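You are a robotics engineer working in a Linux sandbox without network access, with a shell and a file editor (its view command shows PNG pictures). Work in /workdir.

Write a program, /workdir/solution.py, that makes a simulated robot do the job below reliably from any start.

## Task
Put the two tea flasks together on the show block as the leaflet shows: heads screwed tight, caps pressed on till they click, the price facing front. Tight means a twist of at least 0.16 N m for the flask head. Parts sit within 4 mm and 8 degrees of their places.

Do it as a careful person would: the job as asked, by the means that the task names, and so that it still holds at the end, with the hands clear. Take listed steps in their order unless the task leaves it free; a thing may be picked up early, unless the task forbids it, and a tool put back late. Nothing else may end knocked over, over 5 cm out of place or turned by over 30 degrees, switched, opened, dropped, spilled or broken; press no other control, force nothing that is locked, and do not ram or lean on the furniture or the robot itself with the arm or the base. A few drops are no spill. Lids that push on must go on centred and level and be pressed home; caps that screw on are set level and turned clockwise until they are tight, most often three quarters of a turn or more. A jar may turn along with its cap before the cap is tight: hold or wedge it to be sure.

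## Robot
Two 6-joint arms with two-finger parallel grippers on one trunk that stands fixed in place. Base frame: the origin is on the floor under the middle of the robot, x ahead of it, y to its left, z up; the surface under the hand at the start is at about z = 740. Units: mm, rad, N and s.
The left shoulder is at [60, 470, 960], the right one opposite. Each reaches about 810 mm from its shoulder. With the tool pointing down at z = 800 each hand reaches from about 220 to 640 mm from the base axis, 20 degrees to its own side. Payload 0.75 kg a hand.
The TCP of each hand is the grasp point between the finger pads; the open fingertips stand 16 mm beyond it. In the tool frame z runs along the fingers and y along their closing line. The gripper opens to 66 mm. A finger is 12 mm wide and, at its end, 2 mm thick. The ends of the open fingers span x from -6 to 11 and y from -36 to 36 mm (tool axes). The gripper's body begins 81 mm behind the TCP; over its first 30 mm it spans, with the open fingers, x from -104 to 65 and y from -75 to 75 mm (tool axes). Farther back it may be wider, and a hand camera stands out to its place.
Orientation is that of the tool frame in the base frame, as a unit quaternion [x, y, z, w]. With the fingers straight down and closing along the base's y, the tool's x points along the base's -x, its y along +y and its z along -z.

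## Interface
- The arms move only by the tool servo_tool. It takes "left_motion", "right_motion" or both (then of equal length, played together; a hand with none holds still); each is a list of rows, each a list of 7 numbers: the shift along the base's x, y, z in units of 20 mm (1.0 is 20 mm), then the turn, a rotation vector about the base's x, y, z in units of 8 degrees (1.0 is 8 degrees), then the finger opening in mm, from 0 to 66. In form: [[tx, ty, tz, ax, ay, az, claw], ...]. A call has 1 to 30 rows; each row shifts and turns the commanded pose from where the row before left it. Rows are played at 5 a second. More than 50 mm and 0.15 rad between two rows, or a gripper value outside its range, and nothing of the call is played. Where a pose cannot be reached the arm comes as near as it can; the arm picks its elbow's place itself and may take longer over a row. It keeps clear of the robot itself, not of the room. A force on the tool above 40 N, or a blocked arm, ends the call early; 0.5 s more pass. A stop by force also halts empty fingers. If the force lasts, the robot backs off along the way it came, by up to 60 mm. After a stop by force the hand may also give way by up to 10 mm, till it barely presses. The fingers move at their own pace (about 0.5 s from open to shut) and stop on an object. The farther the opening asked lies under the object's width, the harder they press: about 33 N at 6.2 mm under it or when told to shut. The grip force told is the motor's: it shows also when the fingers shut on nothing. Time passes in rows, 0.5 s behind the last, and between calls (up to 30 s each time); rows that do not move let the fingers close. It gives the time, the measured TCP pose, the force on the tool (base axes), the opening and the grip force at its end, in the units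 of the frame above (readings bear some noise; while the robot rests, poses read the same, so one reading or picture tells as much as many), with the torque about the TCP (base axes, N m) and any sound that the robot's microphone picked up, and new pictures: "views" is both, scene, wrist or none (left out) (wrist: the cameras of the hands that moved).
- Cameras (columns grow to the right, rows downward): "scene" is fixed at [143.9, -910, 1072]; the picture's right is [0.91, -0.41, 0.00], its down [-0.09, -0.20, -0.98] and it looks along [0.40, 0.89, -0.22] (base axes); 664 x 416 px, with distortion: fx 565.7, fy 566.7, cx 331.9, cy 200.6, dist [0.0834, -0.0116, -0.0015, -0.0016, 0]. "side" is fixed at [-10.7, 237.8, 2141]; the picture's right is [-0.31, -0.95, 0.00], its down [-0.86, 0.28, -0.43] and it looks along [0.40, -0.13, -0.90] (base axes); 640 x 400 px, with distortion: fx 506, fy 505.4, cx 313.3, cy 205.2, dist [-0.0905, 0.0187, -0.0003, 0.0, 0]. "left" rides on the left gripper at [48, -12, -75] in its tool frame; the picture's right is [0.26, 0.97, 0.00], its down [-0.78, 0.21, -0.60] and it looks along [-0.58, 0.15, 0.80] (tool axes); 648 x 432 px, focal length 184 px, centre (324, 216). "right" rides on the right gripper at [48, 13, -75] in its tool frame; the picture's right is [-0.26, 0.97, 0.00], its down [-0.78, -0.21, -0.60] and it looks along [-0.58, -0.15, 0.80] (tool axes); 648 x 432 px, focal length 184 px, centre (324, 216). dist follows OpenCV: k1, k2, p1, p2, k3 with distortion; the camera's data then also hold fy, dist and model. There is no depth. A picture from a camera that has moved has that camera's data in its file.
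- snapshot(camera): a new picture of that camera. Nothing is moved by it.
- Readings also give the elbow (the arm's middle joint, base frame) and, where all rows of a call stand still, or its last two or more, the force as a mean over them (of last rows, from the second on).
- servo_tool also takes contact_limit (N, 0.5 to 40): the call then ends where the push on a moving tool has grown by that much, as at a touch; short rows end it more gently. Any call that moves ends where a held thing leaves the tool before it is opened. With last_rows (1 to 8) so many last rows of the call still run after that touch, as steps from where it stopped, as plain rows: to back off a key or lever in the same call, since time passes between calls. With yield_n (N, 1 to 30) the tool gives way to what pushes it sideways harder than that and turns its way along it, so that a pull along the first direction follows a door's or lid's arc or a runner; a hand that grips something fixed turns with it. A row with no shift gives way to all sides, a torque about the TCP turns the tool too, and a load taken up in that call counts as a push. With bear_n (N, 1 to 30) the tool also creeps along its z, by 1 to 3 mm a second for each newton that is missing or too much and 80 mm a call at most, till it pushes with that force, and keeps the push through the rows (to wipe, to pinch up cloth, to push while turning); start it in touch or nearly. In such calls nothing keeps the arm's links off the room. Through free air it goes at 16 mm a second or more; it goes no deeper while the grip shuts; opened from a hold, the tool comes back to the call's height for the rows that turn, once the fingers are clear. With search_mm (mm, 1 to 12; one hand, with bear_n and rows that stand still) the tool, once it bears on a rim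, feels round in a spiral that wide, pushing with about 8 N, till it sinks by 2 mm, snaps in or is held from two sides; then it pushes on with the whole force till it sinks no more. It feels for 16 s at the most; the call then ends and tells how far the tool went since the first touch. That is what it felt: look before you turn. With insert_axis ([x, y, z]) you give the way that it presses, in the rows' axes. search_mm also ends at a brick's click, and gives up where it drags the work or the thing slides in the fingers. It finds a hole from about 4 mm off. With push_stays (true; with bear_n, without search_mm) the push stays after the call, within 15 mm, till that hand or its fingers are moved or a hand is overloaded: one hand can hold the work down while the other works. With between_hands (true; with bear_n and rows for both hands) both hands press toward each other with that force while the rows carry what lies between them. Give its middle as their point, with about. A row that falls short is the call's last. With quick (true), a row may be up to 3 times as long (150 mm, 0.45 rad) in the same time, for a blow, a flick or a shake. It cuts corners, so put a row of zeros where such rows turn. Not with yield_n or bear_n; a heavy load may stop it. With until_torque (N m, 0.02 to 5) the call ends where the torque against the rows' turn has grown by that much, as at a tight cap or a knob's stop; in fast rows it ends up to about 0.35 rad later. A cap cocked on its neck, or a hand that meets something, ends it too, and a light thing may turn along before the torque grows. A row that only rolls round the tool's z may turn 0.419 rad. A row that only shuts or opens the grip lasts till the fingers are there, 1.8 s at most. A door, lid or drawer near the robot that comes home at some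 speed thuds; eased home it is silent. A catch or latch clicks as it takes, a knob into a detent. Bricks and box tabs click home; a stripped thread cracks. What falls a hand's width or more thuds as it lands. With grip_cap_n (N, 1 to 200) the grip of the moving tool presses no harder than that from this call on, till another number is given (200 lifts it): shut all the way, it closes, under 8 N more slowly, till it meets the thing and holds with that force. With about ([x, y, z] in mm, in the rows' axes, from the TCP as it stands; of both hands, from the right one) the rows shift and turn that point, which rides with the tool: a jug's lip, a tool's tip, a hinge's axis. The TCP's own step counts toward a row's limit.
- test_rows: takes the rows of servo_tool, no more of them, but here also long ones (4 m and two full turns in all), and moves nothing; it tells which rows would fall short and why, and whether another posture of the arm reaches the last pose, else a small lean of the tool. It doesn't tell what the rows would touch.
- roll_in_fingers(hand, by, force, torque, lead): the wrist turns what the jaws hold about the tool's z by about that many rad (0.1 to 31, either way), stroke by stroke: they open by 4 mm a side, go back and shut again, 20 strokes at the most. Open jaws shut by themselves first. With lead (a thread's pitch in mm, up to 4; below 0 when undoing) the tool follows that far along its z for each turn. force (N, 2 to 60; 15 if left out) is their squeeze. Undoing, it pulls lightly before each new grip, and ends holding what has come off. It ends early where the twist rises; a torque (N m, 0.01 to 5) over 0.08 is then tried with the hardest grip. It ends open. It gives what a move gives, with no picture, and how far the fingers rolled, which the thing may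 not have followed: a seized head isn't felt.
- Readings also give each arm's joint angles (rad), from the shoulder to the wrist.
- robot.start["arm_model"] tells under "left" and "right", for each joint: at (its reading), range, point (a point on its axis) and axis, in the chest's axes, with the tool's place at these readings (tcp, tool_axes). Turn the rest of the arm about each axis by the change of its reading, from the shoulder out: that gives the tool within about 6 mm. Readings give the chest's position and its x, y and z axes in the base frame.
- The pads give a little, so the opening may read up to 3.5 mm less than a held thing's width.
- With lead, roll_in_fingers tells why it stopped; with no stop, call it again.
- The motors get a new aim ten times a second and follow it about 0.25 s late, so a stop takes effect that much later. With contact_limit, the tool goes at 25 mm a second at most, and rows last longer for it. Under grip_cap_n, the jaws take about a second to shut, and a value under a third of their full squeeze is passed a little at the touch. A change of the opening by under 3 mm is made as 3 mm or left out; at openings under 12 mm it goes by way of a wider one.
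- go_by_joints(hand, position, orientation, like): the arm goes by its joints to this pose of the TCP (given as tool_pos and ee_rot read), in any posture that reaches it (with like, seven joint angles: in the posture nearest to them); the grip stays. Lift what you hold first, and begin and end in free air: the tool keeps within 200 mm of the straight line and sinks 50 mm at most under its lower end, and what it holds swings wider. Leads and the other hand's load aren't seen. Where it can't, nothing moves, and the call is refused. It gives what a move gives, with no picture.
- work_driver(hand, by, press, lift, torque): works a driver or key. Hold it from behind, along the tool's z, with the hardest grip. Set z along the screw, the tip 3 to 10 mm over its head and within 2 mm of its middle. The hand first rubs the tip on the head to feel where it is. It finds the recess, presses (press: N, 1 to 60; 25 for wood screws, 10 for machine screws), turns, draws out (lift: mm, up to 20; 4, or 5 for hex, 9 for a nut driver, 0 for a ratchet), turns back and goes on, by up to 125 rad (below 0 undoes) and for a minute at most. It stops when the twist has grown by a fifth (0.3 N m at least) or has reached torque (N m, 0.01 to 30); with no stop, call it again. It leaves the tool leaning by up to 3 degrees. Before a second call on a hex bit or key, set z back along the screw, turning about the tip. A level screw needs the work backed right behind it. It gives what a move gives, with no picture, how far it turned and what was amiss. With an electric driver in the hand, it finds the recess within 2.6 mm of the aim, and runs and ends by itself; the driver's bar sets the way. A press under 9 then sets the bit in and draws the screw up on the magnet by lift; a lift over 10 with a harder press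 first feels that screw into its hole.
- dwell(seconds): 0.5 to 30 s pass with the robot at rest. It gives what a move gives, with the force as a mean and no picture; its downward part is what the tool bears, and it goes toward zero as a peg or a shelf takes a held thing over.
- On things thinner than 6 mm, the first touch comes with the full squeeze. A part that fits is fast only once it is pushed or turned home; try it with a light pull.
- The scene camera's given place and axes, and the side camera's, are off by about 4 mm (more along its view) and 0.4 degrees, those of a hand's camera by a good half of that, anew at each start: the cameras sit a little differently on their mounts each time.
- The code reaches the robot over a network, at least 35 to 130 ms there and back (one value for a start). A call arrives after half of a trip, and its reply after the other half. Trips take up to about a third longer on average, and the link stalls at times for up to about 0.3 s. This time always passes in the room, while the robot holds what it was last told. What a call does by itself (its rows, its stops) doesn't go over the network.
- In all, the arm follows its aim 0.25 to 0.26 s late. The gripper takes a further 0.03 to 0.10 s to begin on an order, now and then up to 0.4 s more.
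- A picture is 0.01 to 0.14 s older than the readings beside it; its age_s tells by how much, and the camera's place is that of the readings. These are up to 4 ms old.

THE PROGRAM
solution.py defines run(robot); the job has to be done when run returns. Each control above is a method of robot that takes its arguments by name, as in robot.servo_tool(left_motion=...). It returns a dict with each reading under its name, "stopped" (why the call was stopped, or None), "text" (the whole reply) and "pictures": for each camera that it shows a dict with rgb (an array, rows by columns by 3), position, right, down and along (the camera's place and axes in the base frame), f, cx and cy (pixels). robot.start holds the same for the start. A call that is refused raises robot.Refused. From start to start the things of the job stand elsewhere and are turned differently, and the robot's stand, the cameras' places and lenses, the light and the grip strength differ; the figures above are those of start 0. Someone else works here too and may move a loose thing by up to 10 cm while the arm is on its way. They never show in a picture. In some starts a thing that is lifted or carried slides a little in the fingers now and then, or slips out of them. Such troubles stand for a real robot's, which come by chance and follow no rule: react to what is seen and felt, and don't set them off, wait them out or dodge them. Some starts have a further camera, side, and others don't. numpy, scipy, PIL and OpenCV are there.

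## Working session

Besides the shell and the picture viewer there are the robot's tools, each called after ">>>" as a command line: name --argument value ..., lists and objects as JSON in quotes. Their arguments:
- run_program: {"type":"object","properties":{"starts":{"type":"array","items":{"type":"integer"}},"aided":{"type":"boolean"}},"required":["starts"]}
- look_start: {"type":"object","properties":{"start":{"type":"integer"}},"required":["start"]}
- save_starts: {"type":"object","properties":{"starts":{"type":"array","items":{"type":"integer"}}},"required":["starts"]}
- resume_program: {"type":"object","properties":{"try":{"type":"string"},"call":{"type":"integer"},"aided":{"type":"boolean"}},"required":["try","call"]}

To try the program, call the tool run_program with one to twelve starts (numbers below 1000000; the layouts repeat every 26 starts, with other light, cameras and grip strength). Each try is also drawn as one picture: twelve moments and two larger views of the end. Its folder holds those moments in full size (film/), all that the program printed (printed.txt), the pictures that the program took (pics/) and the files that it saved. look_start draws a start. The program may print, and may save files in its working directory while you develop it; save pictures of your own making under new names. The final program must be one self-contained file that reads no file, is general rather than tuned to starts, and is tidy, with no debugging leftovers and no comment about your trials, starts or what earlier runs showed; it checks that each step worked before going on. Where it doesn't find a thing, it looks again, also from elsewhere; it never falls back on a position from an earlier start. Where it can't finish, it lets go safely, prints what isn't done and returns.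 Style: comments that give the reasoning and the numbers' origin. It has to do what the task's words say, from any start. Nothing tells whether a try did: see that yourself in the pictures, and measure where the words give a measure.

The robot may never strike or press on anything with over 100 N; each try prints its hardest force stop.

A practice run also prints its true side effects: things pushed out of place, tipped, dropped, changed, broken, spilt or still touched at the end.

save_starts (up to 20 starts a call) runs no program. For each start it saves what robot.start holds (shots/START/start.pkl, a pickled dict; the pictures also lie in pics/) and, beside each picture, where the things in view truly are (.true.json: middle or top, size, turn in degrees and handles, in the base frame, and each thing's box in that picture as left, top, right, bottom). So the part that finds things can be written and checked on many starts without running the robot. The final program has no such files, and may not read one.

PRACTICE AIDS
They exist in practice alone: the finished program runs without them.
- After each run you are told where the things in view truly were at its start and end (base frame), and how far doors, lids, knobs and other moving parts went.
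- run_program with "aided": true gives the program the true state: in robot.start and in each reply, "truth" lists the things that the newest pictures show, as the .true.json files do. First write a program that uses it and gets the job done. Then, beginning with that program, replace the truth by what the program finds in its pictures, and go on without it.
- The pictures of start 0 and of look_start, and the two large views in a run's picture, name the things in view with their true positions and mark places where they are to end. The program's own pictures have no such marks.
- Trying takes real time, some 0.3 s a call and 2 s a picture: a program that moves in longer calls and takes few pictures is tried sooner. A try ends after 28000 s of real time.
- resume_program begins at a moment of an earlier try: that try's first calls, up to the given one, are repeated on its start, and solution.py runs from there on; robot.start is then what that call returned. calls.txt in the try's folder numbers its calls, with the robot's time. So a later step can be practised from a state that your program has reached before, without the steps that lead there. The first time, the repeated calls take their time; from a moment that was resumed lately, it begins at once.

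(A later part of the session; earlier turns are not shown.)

>>> run_program --starts '[104,125,117]' --aided true

```text
start 104: the program ran to its end; ended at 234 s after 96 calls; force stops 0; side effects: none; picture: runs/035_start104/film.png
truly, at the start (base frame, mm): flask boot middle [404.0, 378.0, 761.0], turned -73.0 degrees; tea flask middle [648.0, 217.0, 813.0], turned 51.0 degrees; tea strainer middle [561.0, 357.0, 773.0], turned 26.0 degrees; carry ring middle [484.0, 175.0, 759.0], turned 0.0 degrees; flask boot middle [323.0, -113.0, 753.0], turned 39.0 degrees; tea flask middle [634.0, -217.0, 813.0], turned 39.0 degrees; tea strainer middle [709.0, -303.0, 773.0], turned -123.0 degrees; carry ring middle [484.0, -175.0, 759.0], turned 0.0 degrees; price sign middle [428.0, 0.0, 772.0], turned -90.0 degrees; flask head middle [649.0, 393.0, 766.0], turned -23.0 degrees; spout cap middle [473.0, 370.0, 757.0], turned -90.0 degrees; flask head middle [659.0, -396.0, 766.0], turned 137.0 degrees; spout cap middle [473.0, -370.0, 757.0], turned -90.0 degrees; blue kit board middle [553.0, 0.0, 750.0], turned -90.0 degrees; show block middle [576.0, 0.0, 760.0], turned -90.0 degrees
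truly, at the end (base frame, mm): flask boot middle [404.0, 378.0, 761.0], turned -73.0 degrees; tea flask middle [648.0, 217.0, 813.0], turned 51.0 degrees; tea strainer middle [561.0, 357.0, 773.0], turned 26.0 degrees; carry ring middle [484.0, 175.0, 759.0], turned 0.0 degrees; flask boot middle [323.0, -113.0, 753.0], turned 39.0 degrees; tea flask middle [634.0, -217.0, 813.0], turned 39.0 degrees; tea strainer middle [709.0, -303.0, 773.0], turned -123.0 degrees; carry ring middle [484.0, -175.0, 759.0], turned 0.0 degrees; price sign middle [428.0, 0.0, 772.0], turned -90.0 degrees; flask head middle [649.0, 393.0, 766.0], turned -23.0 degrees; spout cap middle [473.0, 370.0, 757.0], turned -90.0 degrees; flask head middle [659.0, -396.0, 766.0], turned 137.0 degrees; spout cap middle [473.0, -370.0, 757.0], turned -90.0 degrees; grey tub middle [418.0, -675.0, 760.0], turned -90.0 degrees; blue kit board middle [553.0, 0.0, 750.0], turned -90.0 degrees; show block middle [576.0, 0.0, 760.0], turned -90.0 degrees
glide dip 1.5/42/-0.4 1.7/39/0.4 1.3/40/0.6 0.8/40/0.6 -1.6/41/1.2 -0.1/39/-0.3 -1.1/41/1.1 0.3/41/-1.2

start 125: the program ran to its end; ended at 236 s after 93 calls; force stops 0; side effects: none; picture: runs/035_start125/film.png
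truly, at the start (base frame, mm): flask boot middle [390.0, 398.0, 761.0], turned -1.0 degrees; tea flask middle [643.0, 200.0, 813.0], turned -90.0 degrees; tea strainer middle [603.0, 312.0, 773.0], turned 55.0 degrees; carry ring middle [484.0, 175.0, 759.0], turned 0.0 degrees; flask boot middle [386.0, -218.0, 761.0], turned 152.0 degrees; tea flask middle [643.0, -200.0, 813.0], turned -90.0 degrees; tea strainer middle [535.0, -483.0, 758.0], turned -174.0 degrees; carry ring middle [484.0, -175.0, 759.0], turned 0.0 degrees; price sign middle [428.0, 0.0, 772.0], turned -90.0 degrees; flask head middle [643.0, 380.0, 766.0], turned -90.0 degrees; spout cap middle [473.0, 370.0, 757.0], turned -90.0 degrees; flask head middle [643.0, -380.0, 766.0], turned -90.0 degrees; spout cap middle [487.0, -383.0, 757.0], turned -179.0 degrees; blue kit board middle [553.0, 0.0, 750.0], turned -90.0 degrees; show block middle [575.0, 0.0, 760.0], turned -90.0 degrees
truly, at the end (base frame, mm): flask boot middle [390.0, 398.0, 761.0], turned -1.0 degrees; tea flask middle [643.0, 200.0, 813.0], turned -90.0 degrees; tea strainer middle [603.0, 312.0, 773.0], turned 55.0 degrees; carry ring middle [484.0, 175.0, 759.0], turned 0.0 degrees; flask boot middle [386.0, -218.0, 761.0], turned 152.0 degrees; tea flask middle [643.0, -200.0, 813.0], turned -90.0 degrees; tea strainer middle [535.0, -483.0, 758.0], turned -174.0 degrees; carry ring middle [484.0, -175.0, 759.0], turned 0.0 degrees; price sign middle [428.0, 0.0, 772.0], turned -90.0 degrees; flask head middle [643.0, 380.0, 766.0], turned -90.0 degrees; spout cap middle [473.0, 370.0, 757.0], turned -90.0 degrees; flask head middle [643.0, -380.0, 766.0], turned -90.0 degrees; spout cap middle [487.0, -383.0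, 757.0], turned -179.0 degrees; grey tub middle [418.0, -675.0, 760.0], turned -90.0 degrees; security tag middle [248.0, -690.0, 750.0], turned -110.0 degrees; blue kit board middle [553.0, 0.0, 750.0], turned -90.0 degrees
glide dip 1.6/41/-0.6 1.6/41/-0.0 -0.0/40/0.1 1.5/40/0.7 2.7/37/0.5 1.2/38/-0.1 -0.1/40/0.5 -0.9/41/-0.6

start 117: the program ran to its end; ended at 139 s after 62 calls; force stops 0; side effects: none; picture: runs/035_start117/film.png
truly, at the start (base frame, mm): flask boot middle [384.0, 105.0, 761.0], turned -1.0 degrees; tea flask middle [643.0, 150.0, 813.0], turned -90.0 degrees; tea strainer middle [669.0, 242.0, 773.0], turned 73.0 degrees; carry ring middle [484.0, 125.0, 759.0], turned 0.0 degrees; flask boot middle [499.0, -322.0, 761.0], turned -176.0 degrees; tea flask middle [661.0, -247.0, 813.0], turned -113.0 degrees; tea strainer middle [719.0, -471.0, 773.0], turned -121.0 degrees; carry ring middle [484.0, -225.0, 759.0], turned 0.0 degrees; price sign middle [428.0, -50.0, 772.0], turned -90.0 degrees; flask head middle [636.0, 315.0, 766.0], turned -173.0 degrees; spout cap middle [473.0, 320.0, 757.0], turned -90.0 degrees; flask head middle [643.0, -430.0, 766.0], turned -90.0 degrees; spout cap middle [486.0, -414.0, 757.0], turned -118.0 degrees; blue kit board middle [553.0, -50.0, 750.0], turned -90.0 degrees; show block middle [576.0, -50.0, 760.0], turned -90.0 degrees
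truly, at the end (base frame, mm): flask boot middle [384.0, 105.0, 761.0], turned -1.0 degrees; tea flask middle [643.0, 150.0, 813.0], turned -90.0 degrees; tea strainer middle [669.0, 242.0, 773.0], turned 73.0 degrees; carry ring middle [484.0, 125.0, 759.0], turned 0.0 degrees; flask boot middle [499.0, -322.0, 761.0], turned -176.0 degrees; tea flask middle [661.0, -247.0, 813.0], turned -113.0 degrees; tea strainer middle [719.0, -471.0, 773.0], turned -121.0 degrees; carry ring middle [484.0, -225.0, 759.0], turned 0.0 degrees; price sign middle [428.0, -50.0, 772.0], turned -90.0 degrees; flask head middle [636.0, 315.0, 766.0], turned -173.0 degrees; spout cap middle [473.0, 320.0, 757.0], turned -90.0 degrees; flask head middle [643.0, -430.0, 766.0], turned -90.0 degrees; spout cap middle [486.0, -414.0, 757.0], turned -118.0 degrees; grey tub middle [418.0, -725.0, 760.0], turned -90.0 degrees; security tag middle [248.0, -740.0, 750.0], turned -110.0 degrees; blue kit board middle [553.0, -50.0, 750.0], turned -90.0 degrees
glide dip -0.6/38/1.7 -0.2/40/-0.9 1.7/40/2.7 -0.8/41/1.1
```

```bash
cd /workdir; cp -r src src_bak_036; ls; cat solution.py | head -30; wc -c src/*; cat tmp/harness.py
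```

```text
pics
runs
shots
solution.py
src
src_bak_027
src_bak_028
src_bak_030
src_bak_031
src_bak_032
src_bak_036
start0
tmp
exec(open('/workdir/tmp/harness.py').read())
def test(robot):
    global SPY,KIT
    SPY=Spy(robot);KIT=np.zeros(3);job=begin(SPY);part=job.parts[SIGN,0];out={0:[],1:[]}
    for k in range(8):
        arm=job.use(1 if k//4 else -1);plan=job.plan(arm,part,job.goal(part))
        if not plan: continue
        _,G,part.T,q=plan;arm.opening=OPEN
        job.travel(arm,arm.sure(arm.solve(clear_of(part,part.T@G),q)));job.confirm(part,job.look(arm))
        arm.glide(clear_of(part,part.T@G,15),step=4);arm.settle(clear_of(part,part.T@G,15),within=1.2)
        a=apply(inv(part.T)@arm.tool(),PAD)
        arm.dip(backed(part.T@G,4)) if 1 else arm.glide(backed(part.T@G,4),step=6)
        b=apply(inv(part.T)@arm.tool(),PAD)
        c=b
        if b[2]<47: arm.glide(part.T@G,step=3);c=apply(inv(part.T)@arm.tool(),PAD)
        out[1].append(f'{b[1]-a[1]:.1f}/{b[2]:.0f}/{c[1]:.1f}')
        job.lift(arm,clear_of(part,arm.tool()));job.park(arm)
    builtins.print('glide',*out[0],'dip',*out[1])
run=guarded(test)
  2020 src/a_geom.py
 16172 src/b_vision.py
  6404 src/c_kit.py
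 19288 src/d_arm.py
 10175 src/e_find.py
 14040 src/f_room.py
 12422 src/g_hands.py
 23610 src/h_job.py
104131 total
# dev harness: loads the sources, logs fits as pictures
import glob,pickle,time,sys,json,os,traceback,builtins
for _f in sorted(glob.glob('/workdir/src/[a-z]_*.py')): exec(compile(open(_f).read(),_f,'exec'))
np.set_printoptions(precision=1,suppress=True,linewidth=170)
NAMES={'flask boot':BOOT,'tea flask':FLASK,'carry ring':RING,'tea strainer':STRAINER,'flask head':HEAD,'spout cap':CAP,'price sign':SIGN}
class Spy:
    def __init__(s,robot,n=0): s.r=robot;s.start=robot.start;s.Refused=robot.Refused;s.n=n;s.log=[];s.truth=robot.start.get('truth');s.t=0;s.pics=0
    def __getattr__(s,name):
        def call(**k):
            r=getattr(s.r,name)(**k);s.n+=1;s.t=r.get('time_s',s.t);s.pics+=name=='snapshot'
            if r.get('truth'): s.truth=r['truth']
            s.log.append((s.n,name,k,{a:b for a,b in r.items() if a not in('pictures','text')}))
            odd=[(a,b) for a,b in r.items() if a not in s.start and 'allow a turn' not in a and 'mean force' not in a and 'stopped in' not in a and a not in('truth','taken','stops so far')]
            if odd or r['stopped']: say('   !',name,r['stopped'],odd)
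            return r
        return call
SPY=None;KIT=None;FITS={};BEST=(0,None)
LOG=open('dev.txt','w',buffering=1)
def say(*a): builtins.print(f'[{SPY.n} {SPY.t:.0f}s]',*a,file=LOG)
NP=[]
def print(*a):
    say('PRINT',*a);NP.append(SPY.n)
    if len(NP)<7 or 'again' not in a[0]: builtins.print(f'[{SPY.n} {SPY.t:.0f}s]',str(a[0]).replace('Trying again: ','')[:76])
    if sys.exc_info()[0]: say('   from',' < '.join(f'{f.name}:{f.lineno}' for f in traceback.extract_tb(sys.exc_info()[2])[::-1] if f.name not in('g','call')))
    if len(NP)>MAXT or len(NP)>3 and NP[-4]==SPY.n: raise RuntimeError('too much trouble')
MAXT=12
def overlay(tag,pad=25):
    if BEST[1] is None or id(BEST[1]) not in FITS: return
    fit=FITS[id(BEST[1])][0];e=fit.edges[0];p=e.picture
    if not len(e.uv): return
    uv=p.project(apply(fit.move@inv(fit.placed),e.points))
    lo=np.maximum(uv.min(0)-pad,0).astype(int);hi=np.minimum(uv.max(0)+pad,p.size).astype(int);sc=min(4,420/max(hi-lo))
    im=p.rgb[lo[1]:hi[1],lo[0]:hi[0],::-1];im=np.clip(255*(im/max(np.percentile(im,98),60)*.85)**.7,0,255).astype(np.uint8)
    im=cv2.resize(im,None,fx=sc,fy=sc,interpolation=cv2.INTER_CUBIC)
    for (u,v),k in zip((uv-lo+.5)*sc,fit.supports[0]): cv2.circle(im,(int(u),int(v)),1,(255,0,255) if k>.3 else (0,0,255),-1)
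    im=im[::-1,::-1].copy();cv2.putText(im,f'{SPY.n} {tag} {BEST[0]:.2f}',(3,14),0,.45,(0,255,255))
    os.makedirs('fits',exist_ok=True);cv2.imwrite(f'fits/{SPY.n:04d}_{len(os.listdir("fits")):03d}.jpg',im)
_init=Fit.__init__
def _fi(s,pictures,bodies,others,about,free,stages=((6,False),(3,False)),start=None):
    global LAST
    _E=Edges.__init__;seen=[]
    def E(e,p,b,*a,**k): seen.append(b[0].T);_E(e,p,b,*a,**k)
    Edges.__init__=E
    try: _init(s,pictures,bodies,others,about,free,stages,start)
    finally: Edges.__init__=_E
    s.placed=seen[-1]@np.linalg.inv(bodies[0].T);LAST=s
Fit.__init__=_fi
_judge=judge;NJ=0
def judge(*a,**k):
    global NJ
    r=_judge(*a,**k);FITS[id(r[1])]=(LAST,r[1]);NJ+=1;return r
_best=best_of
def best_of(*a,**k):
    global BEST
    BEST=_best(*a,**k);return BEST
def true_of(part):
    if part is None or part.T is None: return ''
    c=apply(part.T,part.kind.height/2*EZ+(10.5*EX if part.kind is RING else 0))
    o=[(np.array(t['centre'])-KIT,t) for t in SPY.truth or [] if NAMES.get(t['name']) is part.kind]
    if not o: return f'at {c}'
    p,t=min(o,key=lambda x:np.linalg.norm(x[0]-c))
    return f"e-t {c-p} tilt {lean(part.T)/DEG:.0f}/{t['tilt']}"+(f" yaw {heading(part.T[:3,0])/DEG:.0f}/{t['yaw']:.0f}" if not part.kind.round else '')+f" z{t['foot_top_z'][0]:.0f}"
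def watch(cls,name,after=None,before=None):
    f=getattr(cls,name)
    def g(s,*a,**k):
        global NJ
        if before: before(s,*a,**k)
        n=SPY.n;r='raised';j=NJ
        try: r=f(s,*a,**k);return r
        finally:
            if after: after(s,r,(SPY.n-n,NJ-j),*a,**k)
    setattr(cls,name,g)
def sc(n): return f'{BEST[0]:.2f}/{n[1]}'
def _cl(s,r,n,part,*a,**k): overlay(part.name);say(' rest',part.name,r,sc(n),true_of(part))
def _se(s,r,n,part,*a,**k): overlay('seated');say(' seated',part.name,r,sc(n),BEST[1] is not None and (BEST[1][:3,3]-s.goal(part)[:3,3],round(lean(BEST[1])/DEG,1)),stack(part.side))
def _ch(s,r,n,arm,*a,**k): s.things();overlay('held');say(' held',r or '',sc(n),f'gap {arm.gap} pad',apply(inv(arm.in_hand),PAD),true_of(arm.held))
def _st(s,r,n,T,point=PAD,*a,**k): n[0] and say('  settle',n[0],apply(T,point)-apply(s.tool(),point),twist(T,s.tool())[3:]/DEG)
def _sl(s,r,n,ring,*a): overlay('loop');say(' loop',r,sc(n),true_of(ring))
def _sk(s,r,n,arm,part,stance,angle,press): say(f' stroke {angle/DEG:.0f} press {press} ->',r if r=='raised' else f'{r/DEG:.0f}',f'sunk {part.sunk:.1f}','F',round(max([np.linalg.norm(x[3][arm.name+'_contact_force']) for x in SPY.log[-n[0]:] if x[1]!='snapshot'] or [0])),stack(part.side))
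def _ds(s,r,n,head,*a): overlay('depth');say(' depth',r,sc(n),f'sunk {head.sunk:.1f}',stack(head.side))
def _in(s,r,n,arm,point): r!='raised' and say(' inspect',arm.name,r.eye-point,f'{r.support:.2f}')
def _ts(s,r,n,*a): say(' stance',r if r=='raised' else (np.array(r[:3])/DEG,r[3][0]*10))
def _pl(s,r,n,arm,part,goal): r and r!='raised' and say(' plan',arm.name,part.name,'to',goal[:3,3],f'cost {r[0]:.1f} tilt {np.arccos(-r[1][2,2])/DEG:.0f} world tilt {np.arccos(-(r[2]@r[1])[2,2])/DEG:.0f} az {heading((r[2]@r[1])[:3,1])/DEG-90:.0f}',r[3]*10)
def _sp(s,r,n,part,*a): say(' spot',part.name,r,sc(n),true_of(part))
def _lk(s,r,n,arm,*a,**k):
    FITS.clear()
    if r!='raised' and (r.support<.5 or np.abs(arm.x[18:21]).max()>1.3): say("  look",f"{r.support:.2f}",arm.x[18:21])
def _adv(s,part): checkpoint(s);say('==',part.name,'placed' if part.placed else '',[a.name for a in s.arms.values() if a.held],'pics',SPY.pics)
watch(Room,'confirm',_cl);watch(Hands,'check_held',_ch);watch(Arm,'settle',_st);watch(Job,'seated',_se);watch(Job,'see_loop',_sl)
watch(Job,'depth_seen',_ds);watch(Room,'inspect',_in);watch(Job,'review',before=lambda s:(checkpoint(s),say('== review')));watch(Job,'stroke',_sk);watch(Job,'turning_stance',_ts);watch(Hands,'plan',_pl);watch(Room,'spot',_sp);watch(Room,'look',_lk);watch(Job,'advance',before=_adv)
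watch(Room,'watch_block',lambda s,r,n,arm,p:say(' block',f'{LAST.support:.2f}',apply(s.block,(0,0,0)),heading(s.block[:3,0])/DEG,[(np.array(t['centre'])-KIT,t['yaw']) for t in SPY.truth or [] if t['name']=='show block']))
def checkpoint(job):
    st=dict(n=SPY.n,KIT=KIT,parts={p.name:{a:b for a,b in vars(p).items() if a not in('kind','shape')} for p in job.parts.values()},platform=job.platform.T,block=job.block,leaflet=job.leaflet.T,
      arms={k:{a:(b.name if isinstance(b,Part) else b) for a,b in vars(m).items() if a not in('robot','reply')} for k,m in job.arms.items()})
    os.makedirs('ck',exist_ok=True);pickle.dump(st,open(f'ck/{SPY.n}.pkl','wb'))
def restore(robot,run,n):
    global SPY,KIT
    st=pickle.load(open(glob.glob(f'/workdir/runs/{run}*/ck/{n}.pkl')[0],'rb'));SPY=Spy(robot,st['n']);KIT=st['KIT'];job=Job(SPY,np.eye(4));by={p.name:p for p in job.parts.values()}
    for n,d in st['parts'].items(): vars(by[n]).update(d)
    job.platform.T=st['platform'];job.block=st['block'];job.leaflet=Body(easel(3),st.get('leaflet',pose()))
    for k,d in st['arms'].items(): vars(job.arms[k]).update(d);job.arms[k].held=by.get(d['held'])
    job.survey=lambda:None
    return job
REAL_RUN=run
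def whole(robot):
    global SPY,KIT
    SPY=Spy(robot)
    sg=[t for t in robot.start.get('truth',[]) if t['name']=='price sign']
    KIT=np.array([sg[0]['centre'][0]+147.5,sg[0]['centre'][1],0]) if sg else np.zeros(3)
    REAL_RUN(SPY)
def guarded(f):
    def run(robot):
        try: f(robot);say('DONE',stack(1),'|',stack(-1))
        except Exception: traceback.print_exc(file=LOG);builtins.print(traceback.format_exc()[-400:])
        say('CPU',time.process_time());pickle.dump(SPY.log,open('log.pkl','wb'))
    return run
def stack(side):
    o=[]
    for t in SPY.truth or []:
        k=NAMES.get(t['name']);c=np.array(t['centre'])-KIT;s=SEATS.get(side,SLOT)
        if k and np.hypot(c[0]-s[0],c[1]-s[1])<25: o.append((c[2],f"{k.name.split()[-1][:2]}({c[0]-s[0]:.0f},{c[1]-s[1]:.0f} z{t['foot_top_z'][0]:.0f} y{t['yaw']:.0f} t{t['tilt']})"))
    return ' '.join(s for _,s in sorted(o))
```

```bash
cd /workdir; time python3 tmp/mock.py 34 41 2>&1 | tail -20
```

```text
leaflet 0.76 [160.52  -0.36 746.  ]
34 robot s 983.9 170 pics 34 strokes cpu 48
leaflet 0.66 [164.3  -20.55 746.  ]
41 robot s 1065.2 176 pics 41 strokes cpu 26
real	1m16.805s
user	1m15.847s
sys	0m0.267s
```

```bash
cd /workdir; cat src/a_geom.py src/b_vision.py src/c_kit.py
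```

```text
import collections
import contextlib
import copy
import functools
import itertools

import cv2
import numpy as np
from scipy.spatial import ConvexHull
from scipy.spatial.transform import Rotation

# ----------------------------------------------------------------------------
# Poses are 4 x 4 matrices, lengths are mm.
# ----------------------------------------------------------------------------
EX, EY, EZ = np.eye(3)
DEG = np.pi / 180


def unit(v):
    v = np.asarray(v, float)
    return v / np.maximum(np.linalg.norm(v, axis=-1, keepdims=True), 1e-9)


def rot(vector):
    return Rotation.from_rotvec(vector).as_matrix()


def rotvec(matrix):
    return Rotation.from_matrix(matrix[:3, :3]).as_rotvec()


def pose(t=(0, 0, 0), R=np.eye(3)):
    T = np.eye(4)
    T[:3, :3], T[:3, 3] = R, t
    return T


def inv(T):
    return pose(-T[:3, :3].T @ T[:3, 3], T[:3, :3].T)


def apply(T, points):
    return np.asarray(points, float) @ T[:3, :3].T + T[:3, 3]


def shifted(T, by):
    return pose(T[:3, 3] + by, T[:3, :3])


def turned(T, vector, about):
    R = rot(vector)
    return pose(R @ (T[:3, 3] - about) + about, R @ T[:3, :3])


def angle_between(a, b):
    return np.arccos(np.clip(unit(a) @ unit(b), -1, 1))


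def wrap(angle):
    return (angle + np.pi) % (2 * np.pi) - np.pi


def heading(vector):
    return np.arctan2(vector[1], vector[0])


def twist(T, origin):
    """The shift and the turn that lead from the pose origin to the pose T."""
    return np.r_[T[:3, 3] - origin[:3, 3], rotvec(T[:3, :3] @ origin[:3, :3].T)]


def moved(T, by):
    return pose(T[:3, 3] + by[:3], rot(by[3:]) @ T[:3, :3])


def spin(angle):
    return pose(R=rot(angle * EZ))


def spun_like(T, model):
    """The pose T, turned about its own z to be as like the model as it can."""
    M = T[:3, :3].T @ model[:3, :3]
    return T @ spin(np.arctan2(M[1, 0] - M[0, 1], M[0, 0] + M[1, 1]))


def levelled(T, z):
    return spun_like(pose(np.r_[T[:2, 3], z]), T)


def lean(T):
    return angle_between(T[:3, 2], EZ)


# ----------------------------------------------------------------------------
# Shapes: what hides what, and which edges a camera should see.
# ----------------------------------------------------------------------------
class Shape:
    """Tubes (round the own z), convex solids and thin rods, with the edges worth matching.

    step is the direction in log-RGB in which the colour changes from the shape to
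    whatever lies behind its outline; None where that can go either way.
    """

    def __init__(self, tubes=(), solids=(), rods=(), circles=(), lines=(), flanks=None, step=None):
        self.tubes = list(tubes)                # (inner radius, outer radius, low z, high z)
        self.rods = [(np.asarray(a, float), np.asarray(b, float), radius) for a, b, radius in rods]
        self.solids = [np.asarray(s, float) for s in solids] + [prism(*rod) for rod in self.rods]
        self.planes = [np.unique(ConvexHull(s).equations.round(5), axis=0) for s in self.solids]
        self.circles = list(circles)            # (radius, z)
        self.lines = [np.asarray(line, float) for line in lines]
        self.flanks = [t[1:] for t in self.tubes] if flanks is None else list(flanks)
        self.step = np.zeros(3) if step is None else unit(step)
        corners = [box((-r, r), (-r, r), (low, high)) for _, r, low, high in self.tubes] + self.solids + self.lines
        self.bounds = np.array([np.vstack(corners).min(0), np.vstack(corners).max(0)])

    def edges(self, eye, spacing):
        """Points and tangents of the edges; the flanks of tubes and rods depend on the eye."""
        points, tangents, lines = [], [], list(self.lines)
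        for radius, z in self.circles:
            points.append(circle(radius, z, max(24, int(2 * np.pi * radius / spacing))))
            tangents.append(np.cross(EZ, points[-1]) / radius)
        for radius, low, high in self.flanks:
            if np.hypot(*eye[:2]) > 1.05 * radius:
                for a in heading(eye) + np.array([-1, 1]) * np.arccos(radius / np.hypot(*eye[:2])):
                    x, y = radius * np.cos(a), radius * np.sin(a)
                    lines.append(np.array([[x, y, low], [x, y, high]]))
        for a, b, radius in self.rods:
            lines += [np.array([a, b]) + side * radius * unit(np.cross(b - a, eye - a)) for side in (1, -1)]
        for a, b in lines:
            n = max(2, int(np.linalg.norm(b - a) / spacing))
            points.append(a + (b - a) * ((np.arange(n) + 0.5) / n)[:, None])
            tangents.append(np.tile(unit(b - a), (n, 1)))
        return (np.vstack(points), np.vstack(tangents)) if points else (np.zeros((0, 3)),) * 2

    def hides(self, points, eye, slack=0.2):
        """Whether the way from each point to the eye runs through the shape, shrunk by slack."""
        way = eye - points
        hidden = np.zeros(len(points), bool)
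        with np.errstate(divide='ignore', invalid='ignore'):
            a = (way[:, :2] ** 2).sum(1)
            mid = -(points[:, :2] * way[:, :2]).sum(1) / a
            nearest = (points[:, :2] ** 2).sum(1) - a * mid ** 2
            for inner, outer, low, high in self.tubes:
                t0, t1 = (low + slack - points[:, 2]) / way[:, 2], (high - slack - points[:, 2]) / way[:, 2]
                half = np.sqrt(((outer - slack) ** 2 - nearest) / a)
                enter = np.maximum(np.maximum(np.minimum(t0, t1), mid - half), 0)
                leave = np.minimum(np.minimum(np.maximum(t0, t1), mid + half), 1)
                bore = np.sqrt(((inner + slack) ** 2 - nearest) / a) if inner else np.nan
                hidden |= (enter < leave) & ~((enter > mid - bore) & (leave < mid + bore))
            for planes in self.planes:
                height, rate = points @ planes[:, :3].T + planes[:, 3] + slack, way @ planes[:, :3].T
                t = -height / np.where(rate == 0, 1e-12, rate)
                hidden |= np.where(rate < 0, t, 0).max(1).clip(0) < np.where(rate >= 0, t, 1).min(1).clip(None, 1)
        return hidden

    def distance(self, points):
        """How far the points are from the shape; negative inside."""
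        r, z = np.hypot(points[:, 0], points[:, 1]), points[:, 2]
        nearest = np.full(len(points), np.inf)
        for inner, outer, low, high in self.tubes:
            dr, dz = np.maximum(r - outer, inner - r) if inner else r - outer, np.maximum(low - z, z - high)
            nearest = np.minimum(nearest, np.hypot(dr.clip(0), dz.clip(0)) + np.maximum(dr, dz).clip(None, 0))
        for planes in self.planes:
            nearest = np.minimum(nearest, (points @ planes[:, :3].T + planes[:, 3]).max(1))
        return nearest

    def skin(self, spacing):
        """Points spread over the outside of the shape."""
        points = []
        for _, outer, low, high in self.tubes:
            for z in np.linspace(low, high, 2 + int((high - low) / spacing)):
                points.append(circle(outer, z, 4 + int(2 * np.pi * outer / spacing)))
        for corners in self.solids:
            for a, b, c in corners[ConvexHull(corners).simplices]:
                n = 1 + int(2 * max(np.linalg.norm([a - b, b - c, c - a], axis=1)) / spacing)
                points.append([(i * a + j * b + (n - i - j) * c) / n for i in range(n + 1) for j in range(n + 1 - i)])
        points = np.vstack(self.solids + points)
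        first = np.unique(np.round(points / spacing), axis=0, return_index=True)[1]
        return points[np.union1d(first, np.arange(sum(len(s) for s in self.solids)))]


def circle(radius, z, n):
    a = np.linspace(0, 2 * np.pi, n, endpoint=False)
    return np.c_[radius * np.cos(a), radius * np.sin(a), z + 0 * a]


def prism(a, b, radius):
    rim = Rotation.align_vectors([b - a], [EZ])[0].apply(circle(radius, 0, 8))
    return np.vstack([a + rim, b + rim])


def box(x, y, z):
    return np.array(list(itertools.product(x, y, z)), float)


def loop(corners):
    corners = list(corners)
    return list(zip(corners, corners[1:] + corners[:1]))


def outline(x, y, z):
    return loop([(x[0], y[0], z), (x[1], y[0], z), (x[1], y[1], z), (x[0], y[1], z)])


class Body:
    def __init__(self, shape, T):
        self.shape, self.T = shape, T

    def hides(self, points, eye, slack=0.2):
        local = np.linalg.inv(self.T)
        points, eye = apply(local, points), apply(local, eye)
        # Only lines of sight that pass the shape's bounding ball need the full test.
        middle, radius = self.shape.bounds.mean(0), np.linalg.norm(np.ptp(self.shape.bounds, axis=0)) / 2
        hidden = np.linalg.norm(np.cross(unit(points - eye), middle - eye), axis=1) < radius + abs(slack)
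        if hidden.any():
            hidden[hidden] = self.shape.hides(points[hidden], eye, slack)
        return hidden

    def distance(self, points, cap):
        """Distances of the points from the body, worked out only where they are under cap."""
        local = apply(inv(self.T), points)
        near = ((local > self.shape.bounds[0] - cap) & (local < self.shape.bounds[1] + cap)).all(1)
        result = np.full(len(points), float(cap))
        result[near] = self.shape.distance(local[near]).clip(None, cap)
        return result


class Picture:
    """One camera picture; T is the camera's pose (right, down, along) as far as it is known."""

    def __init__(self, data):
        self.rgb = cv2.GaussianBlur(np.asarray(data['rgb'], np.float32), (0, 0), 0.6)
        # In logarithms a shadow shifts all three colours alike and exposure drops out.
        self.log = np.log(self.rgb + 12)
        axes = Rotation.from_matrix(np.array([data['right'], data['down'], data['along']]).T)
        self.T = pose(data['position'], axes.as_matrix())
        self.f = np.array([data['f'], data.get('fy', data['f'])])
        self.centre = np.array([data['cx'], data['cy']]) - 0.5      # counted from the first pixel's middle
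        self.dist = data.get('dist')
        self.size = np.array(self.rgb.shape[1::-1])
        self.screens, self.other_arm = [], []   # the robot's bodies in the way; the first ride with this camera

    @property
    def eye(self):
        return self.T[:3, 3]

    def project(self, points):
        p = apply(inv(self.T), points)
        xy = p[..., :2] / np.maximum(p[..., 2:], 1e-3)
        if self.dist is not None:
            k1, k2, p1, p2, k3 = self.dist
            xy = xy.clip(-1.2, 1.2)             # the lens polynomial folds back far outside the picture
            x, y = xy[..., 0], xy[..., 1]
            r2 = x * x + y * y
            gain = 1 + r2 * (k1 + r2 * (k2 + r2 * k3))
            xy = np.stack([x * gain + 2 * p1 * x * y + p2 * (r2 + 2 * x * x),
                           y * gain + 2 * p2 * x * y + p1 * (r2 + 2 * y * y)], -1)
        return xy * self.f + self.centre

    def shows(self, uv, margin=3):
        return ((uv > margin) & (uv < self.size - 1 - margin)).all(-1)

    def sees(self, points, things=(), slack=-0.5):
        """Whether the points are in the picture, and behind neither the robot nor the things."""
        seen = self.shows(self.project(points))
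        for body in self.screens:
            seen[seen] = ~body.hides(apply(inv(self.T), points[seen]), np.zeros(3), min(slack, -1.0))
        for body in [*things, *self.other_arm]:
            seen[seen] = ~body.hides(points[seen], self.eye, slack)
        return seen

    def at(self, image, uv):
        flat = np.asarray(uv, np.float32).reshape(-1, 2)
        pad = np.zeros((1000 - len(flat) % 1000, 2), np.float32)    # remap wants a 2-D map of modest size
        grid = np.vstack([flat, pad]).reshape(-1, 1000, 2)
        out = cv2.remap(image, grid, None, cv2.INTER_LINEAR, borderMode=cv2.BORDER_REPLICATE)
        return out.reshape(-1, *image.shape[2:])[:len(flat)].reshape(*np.shape(uv)[:-1], *image.shape[2:])


class Edges:
    """The edges of some bodies that a picture should show, and the colour steps found across them."""

    def __init__(self, picture, bodies, others, reach, outlines_only=False, gap_px=3.0):
        self.picture, eye = picture, picture.eye
        points, tangents, steps, owners = [], [], [], []
        for k, body in enumerate(bodies):
            local = apply(np.linalg.inv(body.T), eye)
            p, t = body.shape.edges(local, max(1.0, gap_px * np.linalg.norm(local) / picture.f[0]))
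            # An edge with the shape on just one side of it is part of the outline.
            side, far = 0.8 * unit(np.cross(t, p - local)), local + 3 * (p - local)
            inside = (body.shape.hides(far + 3 * side, local, 0).astype(int)
                      - body.shape.hides(far - 3 * side, local, 0))
            if not (body.shape.tubes or body.shape.solids):
                inside[:] = 1                   # bare lines are listed with the inside on their left
            keep = (inside != 0) if outlines_only else np.ones(len(p), bool)
            points.append(apply(body.T, p[keep]))
            tangents.append(t[keep] @ body.T[:3, :3].T)
            steps.append(inside[keep, None] * body.shape.step * np.linalg.det(body.T))
            owners.append(np.full(keep.sum(), k))
        points, tangents, steps, owners = (np.concatenate(a) for a in (points, tangents, steps, owners))
        seen = picture.sees(points, others)
        for body in bodies:
            seen[seen] = ~body.hides(points[seen], eye)
        self.points, self.steps, self.owners = points[seen], steps[seen], owners[seen]
        self.uv = picture.project(self.points)
        along = unit(picture.project(self.points + 0.1 * tangents[seen]) - self.uv)
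        self.normals = np.c_[-along[:, 1], along[:, 0]]
        self.search(along, reach)

    def search(self, along, reach):
        """Up to six colour steps within reach of each point, to a fraction of a pixel."""
        picture = self.picture
        s = np.arange(-reach - 2, reach + 2.1, 0.5 if reach < 8 else 1.0)
        k = int(round(1 / (s[1] - s[0])))
        uv = self.uv[:, None] + s[:, None] * self.normals[:, None]
        profile = sum(picture.at(picture.rgb, uv + d * along[:, None]) for d in (-1.2, 0, 1.2)) / 3
        # Differences of the plain values put an edge where it is; dividing by the brightness
        # a little farther off on both sides weighs it the same in light and in shade.
        level = cv2.blur(profile, (6 * k + 1, 1))[:, k:-k] + 12 if len(uv) else profile[:, k:-k]
        change = (profile[:, 2 * k:] - profile[:, :-2 * k]) / level
        signed = self.steps.any(1)[:, None]
        strength = np.where(signed, (change * self.steps[:, None]).sum(2), np.linalg.norm(change, axis=2))
        before, here, after = strength[:, :-2], strength[:, 1:-1], strength[:, 2:]
        peak = (here > before) & (here >= after) & (here > 0.02) & picture.shows(uv[:, k + 1:-k - 1], 1)
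        place = s[k + 1:-k - 1] + (after - before) / np.maximum(2 * here - before - after, 1e-6) / (2 * k)
        best = np.argsort(-np.where(peak, here, 0), axis=1)[:, :6]
        self.offsets = np.take_along_axis(place, best, 1)
        found = np.take_along_axis(np.where(peak, here, 0), best, 1)
        self.weights = found ** 2 / (found ** 2 + 0.1 ** 2)     # grain stays under 0.05, true edges pass 0.1

    def shift(self, move):
        return ((self.picture.project(apply(move, self.points)) - self.uv) * self.normals).sum(1)

    def pull(self, shift, sigma):
        """How sure each point is to have its edge nearby, and how far off that lies (pixels)."""
        miss = self.offsets - shift[:, None]
        vote = self.weights * np.exp(-0.5 * (miss / sigma) ** 2)
        total = vote.sum(1)
        return total / (total + 0.15), (vote * miss).sum(1) / np.maximum(total, 1e-9)

    def support(self, shift=0.0, sigma=1.0):
        miss = self.offsets - np.reshape(shift, (-1, 1))
        return (self.weights * np.exp(-0.5 * (miss / sigma) ** 2)).max(1, initial=0)


def freedom(shift=(0, 0, 0), turn=(0, 0, 0), axes=np.eye(3)):
    """One column (shift, turn) for each way that a thing may be off, scaled to one sigma (mm, degrees)."""
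    B = np.zeros((6, 6))
    B[:3, :3], B[3:, 3:] = axes * np.broadcast_to(shift, 3), axes * np.broadcast_to(turn, 3) * DEG
    return B[:, B.any(0)]


class Fit:
    """The rigid move that lays the bodies' edges on those in the pictures.

    stages are (search reach in pixels, outlines only). Each stage shares every point out
    among the steps found near it, with a window that narrows from round to round.
    """

    def __init__(self, pictures, bodies, others, about, free, stages=((6, False), (3, False)), start=None):
        def move(a):
            twist = free @ a
            return shifted(turned(np.eye(4), twist[3:], about), twist[:3])

        a = np.zeros(free.shape[1]) if start is None else np.array(start, float)
        for reach, outlines_only in stages:
            placed = [Body(b.shape, move(a) @ b.T) for b in bodies]
            self.edges = [Edges(p, placed, others, reach, outlines_only) for p in pictures]
            back = inv(move(a))
            shifts = [e.shift(np.eye(4)) for e in self.edges]
            slopes = [np.stack([e.shift(move(a + 0.01 * d) @ back) / 0.01 for d in np.eye(len(a))], 1)
                      for e in self.edges]
            for sigma in np.geomspace(reach / 2, max(0.6, reach / 10), 8):
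                info, gradient = np.eye(len(a)), -a
                for e, shift, J in zip(self.edges, shifts, slopes):
                    sure, miss = e.pull(shift, sigma)
                    # Neighbouring points err together, so each counts as if twice as noisy.
                    w = sure / (2 * sigma) ** 2
                    info, gradient = info + (J.T * w) @ J, gradient + J.T @ (w * miss)
                a = a + np.linalg.solve(info, gradient)
                shifts = [e.shift(move(a) @ back) for e in self.edges]
        self.move, self.a, self.doubt = move(a), a, np.linalg.inv(info)
        self.covariance = free @ self.doubt @ free.T
        self.supports = [e.support(shift) for e, shift in zip(self.edges, shifts)]
        self.count = sum(len(s) for s in self.supports)
        self.total = sum(s.sum() for s in self.supports)
        self.support = self.total / max(self.count, 1)


# ----------------------------------------------------------------------------
# The kit. All sizes were measured in close-up pictures. Places are given in the
# kit's own frame: on the floor under the middle of the show block, x away from
# the robot, y to its left. Where that frame lies is found anew in every run.
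# ----------------------------------------------------------------------------
TABLE_TOP, BOARD_TOP, BLOCK_TOP = 740.0, 748.0, 758.3
BOARD_X, BOARD_Y = (-192.3, 146.2), (-429.3, 429.3)
BLOCK_X, BLOCK_Y = (-62.3, 62.3), (-115.0, 115.0)
SEATS = {1: (15.6, 60.1, BLOCK_TOP), -1: (15.6, -60.1, BLOCK_TOP)}      # by side: 1 is left, -1 is right
SLOT = (-44.2, 0.0, BLOCK_TOP)
STANDS = {1: (-102.5, 175.0, BOARD_TOP), -1: (-102.5, -175.0, BOARD_TOP)}
HOLDER = (-147.5, 0.0, BOARD_TOP)

# The board is blue and all around it is wood, which gives its outline a known colour step.
BOARD = Body(Shape(solids=[box(BOARD_X, BOARD_Y, (-1, 0))], lines=outline(BOARD_X, BOARD_Y, 0), step=(1, 0, -1)),
             pose((0, 0, BOARD_TOP)))
BLOCK = Body(Shape(solids=[box(BLOCK_X, BLOCK_Y, (BOARD_TOP, BLOCK_TOP))], step=(-1, 0, 1),
                   lines=outline(BLOCK_X, BLOCK_Y, BOARD_TOP) + outline(BLOCK_X, BLOCK_Y, BLOCK_TOP)), pose())
SEAT = Shape(tubes=[(32.1, 36.5, 0, 8.5)], circles=[(r, z) for r in (32.1, 36.5) for z in (0.1, 8.5)])
SLOT_WALLS = Shape(solids=[box((2.1 * s, 7 * s), (-33.5, 33.5), (0, 10.2)) for s in (1, -1)]
                   + [box((-7, 7), (29.5 * s, 33.5 * s), (0, 10.2)) for s in (1, -1)],
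                   lines=outline((-7, 7), (-33.5, 33.5), 0.1) + outline((-2.1, 2.1), (-29.5, 29.5), 10.2))
SHOW_BLOCK = [BLOCK, Body(SLOT_WALLS, pose(SLOT))] + [Body(SEAT, pose(place)) for place in SEATS.values()]

TABLE = Body(Shape(solids=[box((-900, 900), (-1200, 1200), (600, TABLE_TOP)),
                           box(BOARD_X, BOARD_Y, (TABLE_TOP, BOARD_TOP - 1))]), pose())
LEAFLET = Body(Shape(lines=loop([(161, 210, 746), (161, -210, 746), (305, -210, 1005), (305, 210, 1005)]),
                     step=(-1, -1, -1)), pose())
FITTINGS = [Body(Shape(solids=[box((-5, 5), (-21, 21), (0, 9))]), pose(HOLDER))]
FITTINGS += [Body(Shape(tubes=[(0, 25, 0, 7.5), (0, 17, 0, 13)]), pose(place)) for place in STANDS.values()]


def easel(margin):
    """The leaflet and its easel as an obstacle."""
    profile = (157 - margin, 740), (157 - margin, 748), (303 - margin, 1010), (330, 1010), (400, 740)
    return Shape(solids=[[(x, y, z) for x, z in profile for y in (-210 - margin, 210 + margin)]])


class Kind:
    """A sort of part. Its frame is at the middle of its underside, z up when it stands as it should."""

    def __init__(self, name, shape, width, grip_height, grip_force, round_=True):
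        self.name, self.shape, self.round = name, shape, round_
        self.width, self.grip_height, self.grip_force = width, grip_height, grip_force
        self.height = shape.bounds[1, 2]
        self.skin = shape.skin(8)
        points = np.random.default_rng(0).uniform(*shape.bounds, (4000, 3))
        self.inside = points[shape.distance(points) < 0][:150]


BOOT = Kind('boot', Shape(tubes=[(27.6, 29.4, 1.5, 25.7), (0, 28, 0, 3)], flanks=[(29.4, 1.5, 25.7)],
                          circles=[(29.4, 25.7), (27.6, 25.7), (29, 0.5)]), 58.8, 21, 12)
FLASK = Kind('flask', Shape(tubes=[(0, 26, 3.4, 106), (0, 22.6, 0, 3.4), (0, 23.6, 106, 112), (17.9, 19.5, 112, 130)],
                            flanks=[(26, 3.4, 106), (19.5, 119, 129)],
                            circles=[(25, 1.1), (23.6, 112), (17.9, 130), (19.5, 130)]), 52, 70, 25)
LOOP = Kind('loop', Shape(rods=[((27, 8.3 * s, 3.1), (41, 8.9 * s, 3.1), 2.4) for s in (1, -1)]
                          + [((46.7, -4, 3.1), (46.7, 4, 3.1), 2.4)]), 22, 4, 0, round_=False)
RING = Kind('carry ring', Shape(tubes=[(21.2, 27.15, 0, 6)], rods=LOOP.shape.rods,
                                circles=[(27.15, 6), (21.2, 6), (27.15, 0.1)]), 54.6, 4, 12, round_=False)
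STRAINER = Kind('strainer', Shape(tubes=[(0, 16.2, 4, 42), (0, 12.5, 0, 4), (15.1, 20.25, 42, 50)],
                                  flanks=[(16.2, 5, 42), (20.25, 42, 50)],
                                  circles=[(20.25, 50), (15.1, 50), (20.25, 42), (14.9, 1.3)]), 40.2, 48.5, 12)
HEAD = Kind('head', Shape(tubes=[(0, 26.3, 0, 23.5), (6.4, 10.7, 23.5, 36.6)],
                          circles=[(26.3, 0.1), (26.3, 23.5), (10.7, 36.6), (6.4, 36.6)]), 51.7, 14, 30)
CAP = Kind('cap', Shape(tubes=[(0, 17.1, 0, 14.3), (0, 14.2, 14.3, 18)], flanks=[(17.1, 0, 14.3)],
                        circles=[(17.1, 0.1), (17.1, 14.3), (14.2, 18)]), 34.1, 11, 20)
SIGN_X, SIGN_Y = (-1.5, 1.5), (-29, 29)
PRICE_LABEL = loop([(-1.6, -27.1, 11.5), (-1.6, 27.1, 11.5), (-1.6, 27.1, 45.9), (-1.6, -27.1, 45.9)])  # on the front only
SIGN = Kind('price sign', Shape(solids=[box(SIGN_X, SIGN_Y, (0, 48))],
                                lines=PRICE_LABEL + outline(SIGN_X, SIGN_Y, 48) + outline(SIGN_X, SIGN_Y, 0.1)
                                + [((x, y, 0), (x, y, 48)) for x in SIGN_X for y in SIGN_Y]),
            58, 36, 6, round_=False)


# In the leaflet's order: what each part goes on (None: the block), how high over that one's
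# underside it ends, and how far it sinks from where it can first touch.
STACK = {BOOT: (None, 1.7, 6.8), FLASK: (BOOT, 4.0, 21.7), RING: (FLASK, 112.0, 17.6), STRAINER: (FLASK, 87.6, 42.0),
         HEAD: (FLASK, 124.0, 13.6), CAP: (HEAD, 26.3, 10.3), SIGN: (None, 1.7, 11.3)}
HEAD_TRAVEL, CAP_TRAVEL = 4.5, 1.8      # how much farther they sink till screwed tight and clicked on
PITCH = 3.0


class Part(Body):
    def __init__(self, kind, side, colour, T=None):
        super().__init__(kind.shape, T)
        self.kind, self.side, self.colour = kind, side, colour
        self.name = {1: 'left ', -1: 'right ', 0: ''}[side] + kind.name
        self.unplace()
        self.not_at = []                        # places where a closer look did not bear it out

    def unplace(self):
        self.offered = self.placed = self.threaded = self.tight = self.finished = False
        self.sunk, self.setbacks = 0.0, 0

    def sink_to(self, depth):
        self.T, self.sunk = shifted(self.T, (self.sunk - depth) * EZ), depth

    def at(self, T):
        other = copy.copy(self)
        other.T = T
        return other

    @property
    def middle(self):
        return apply(self.T, self.kind.height / 2 * EZ)
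```

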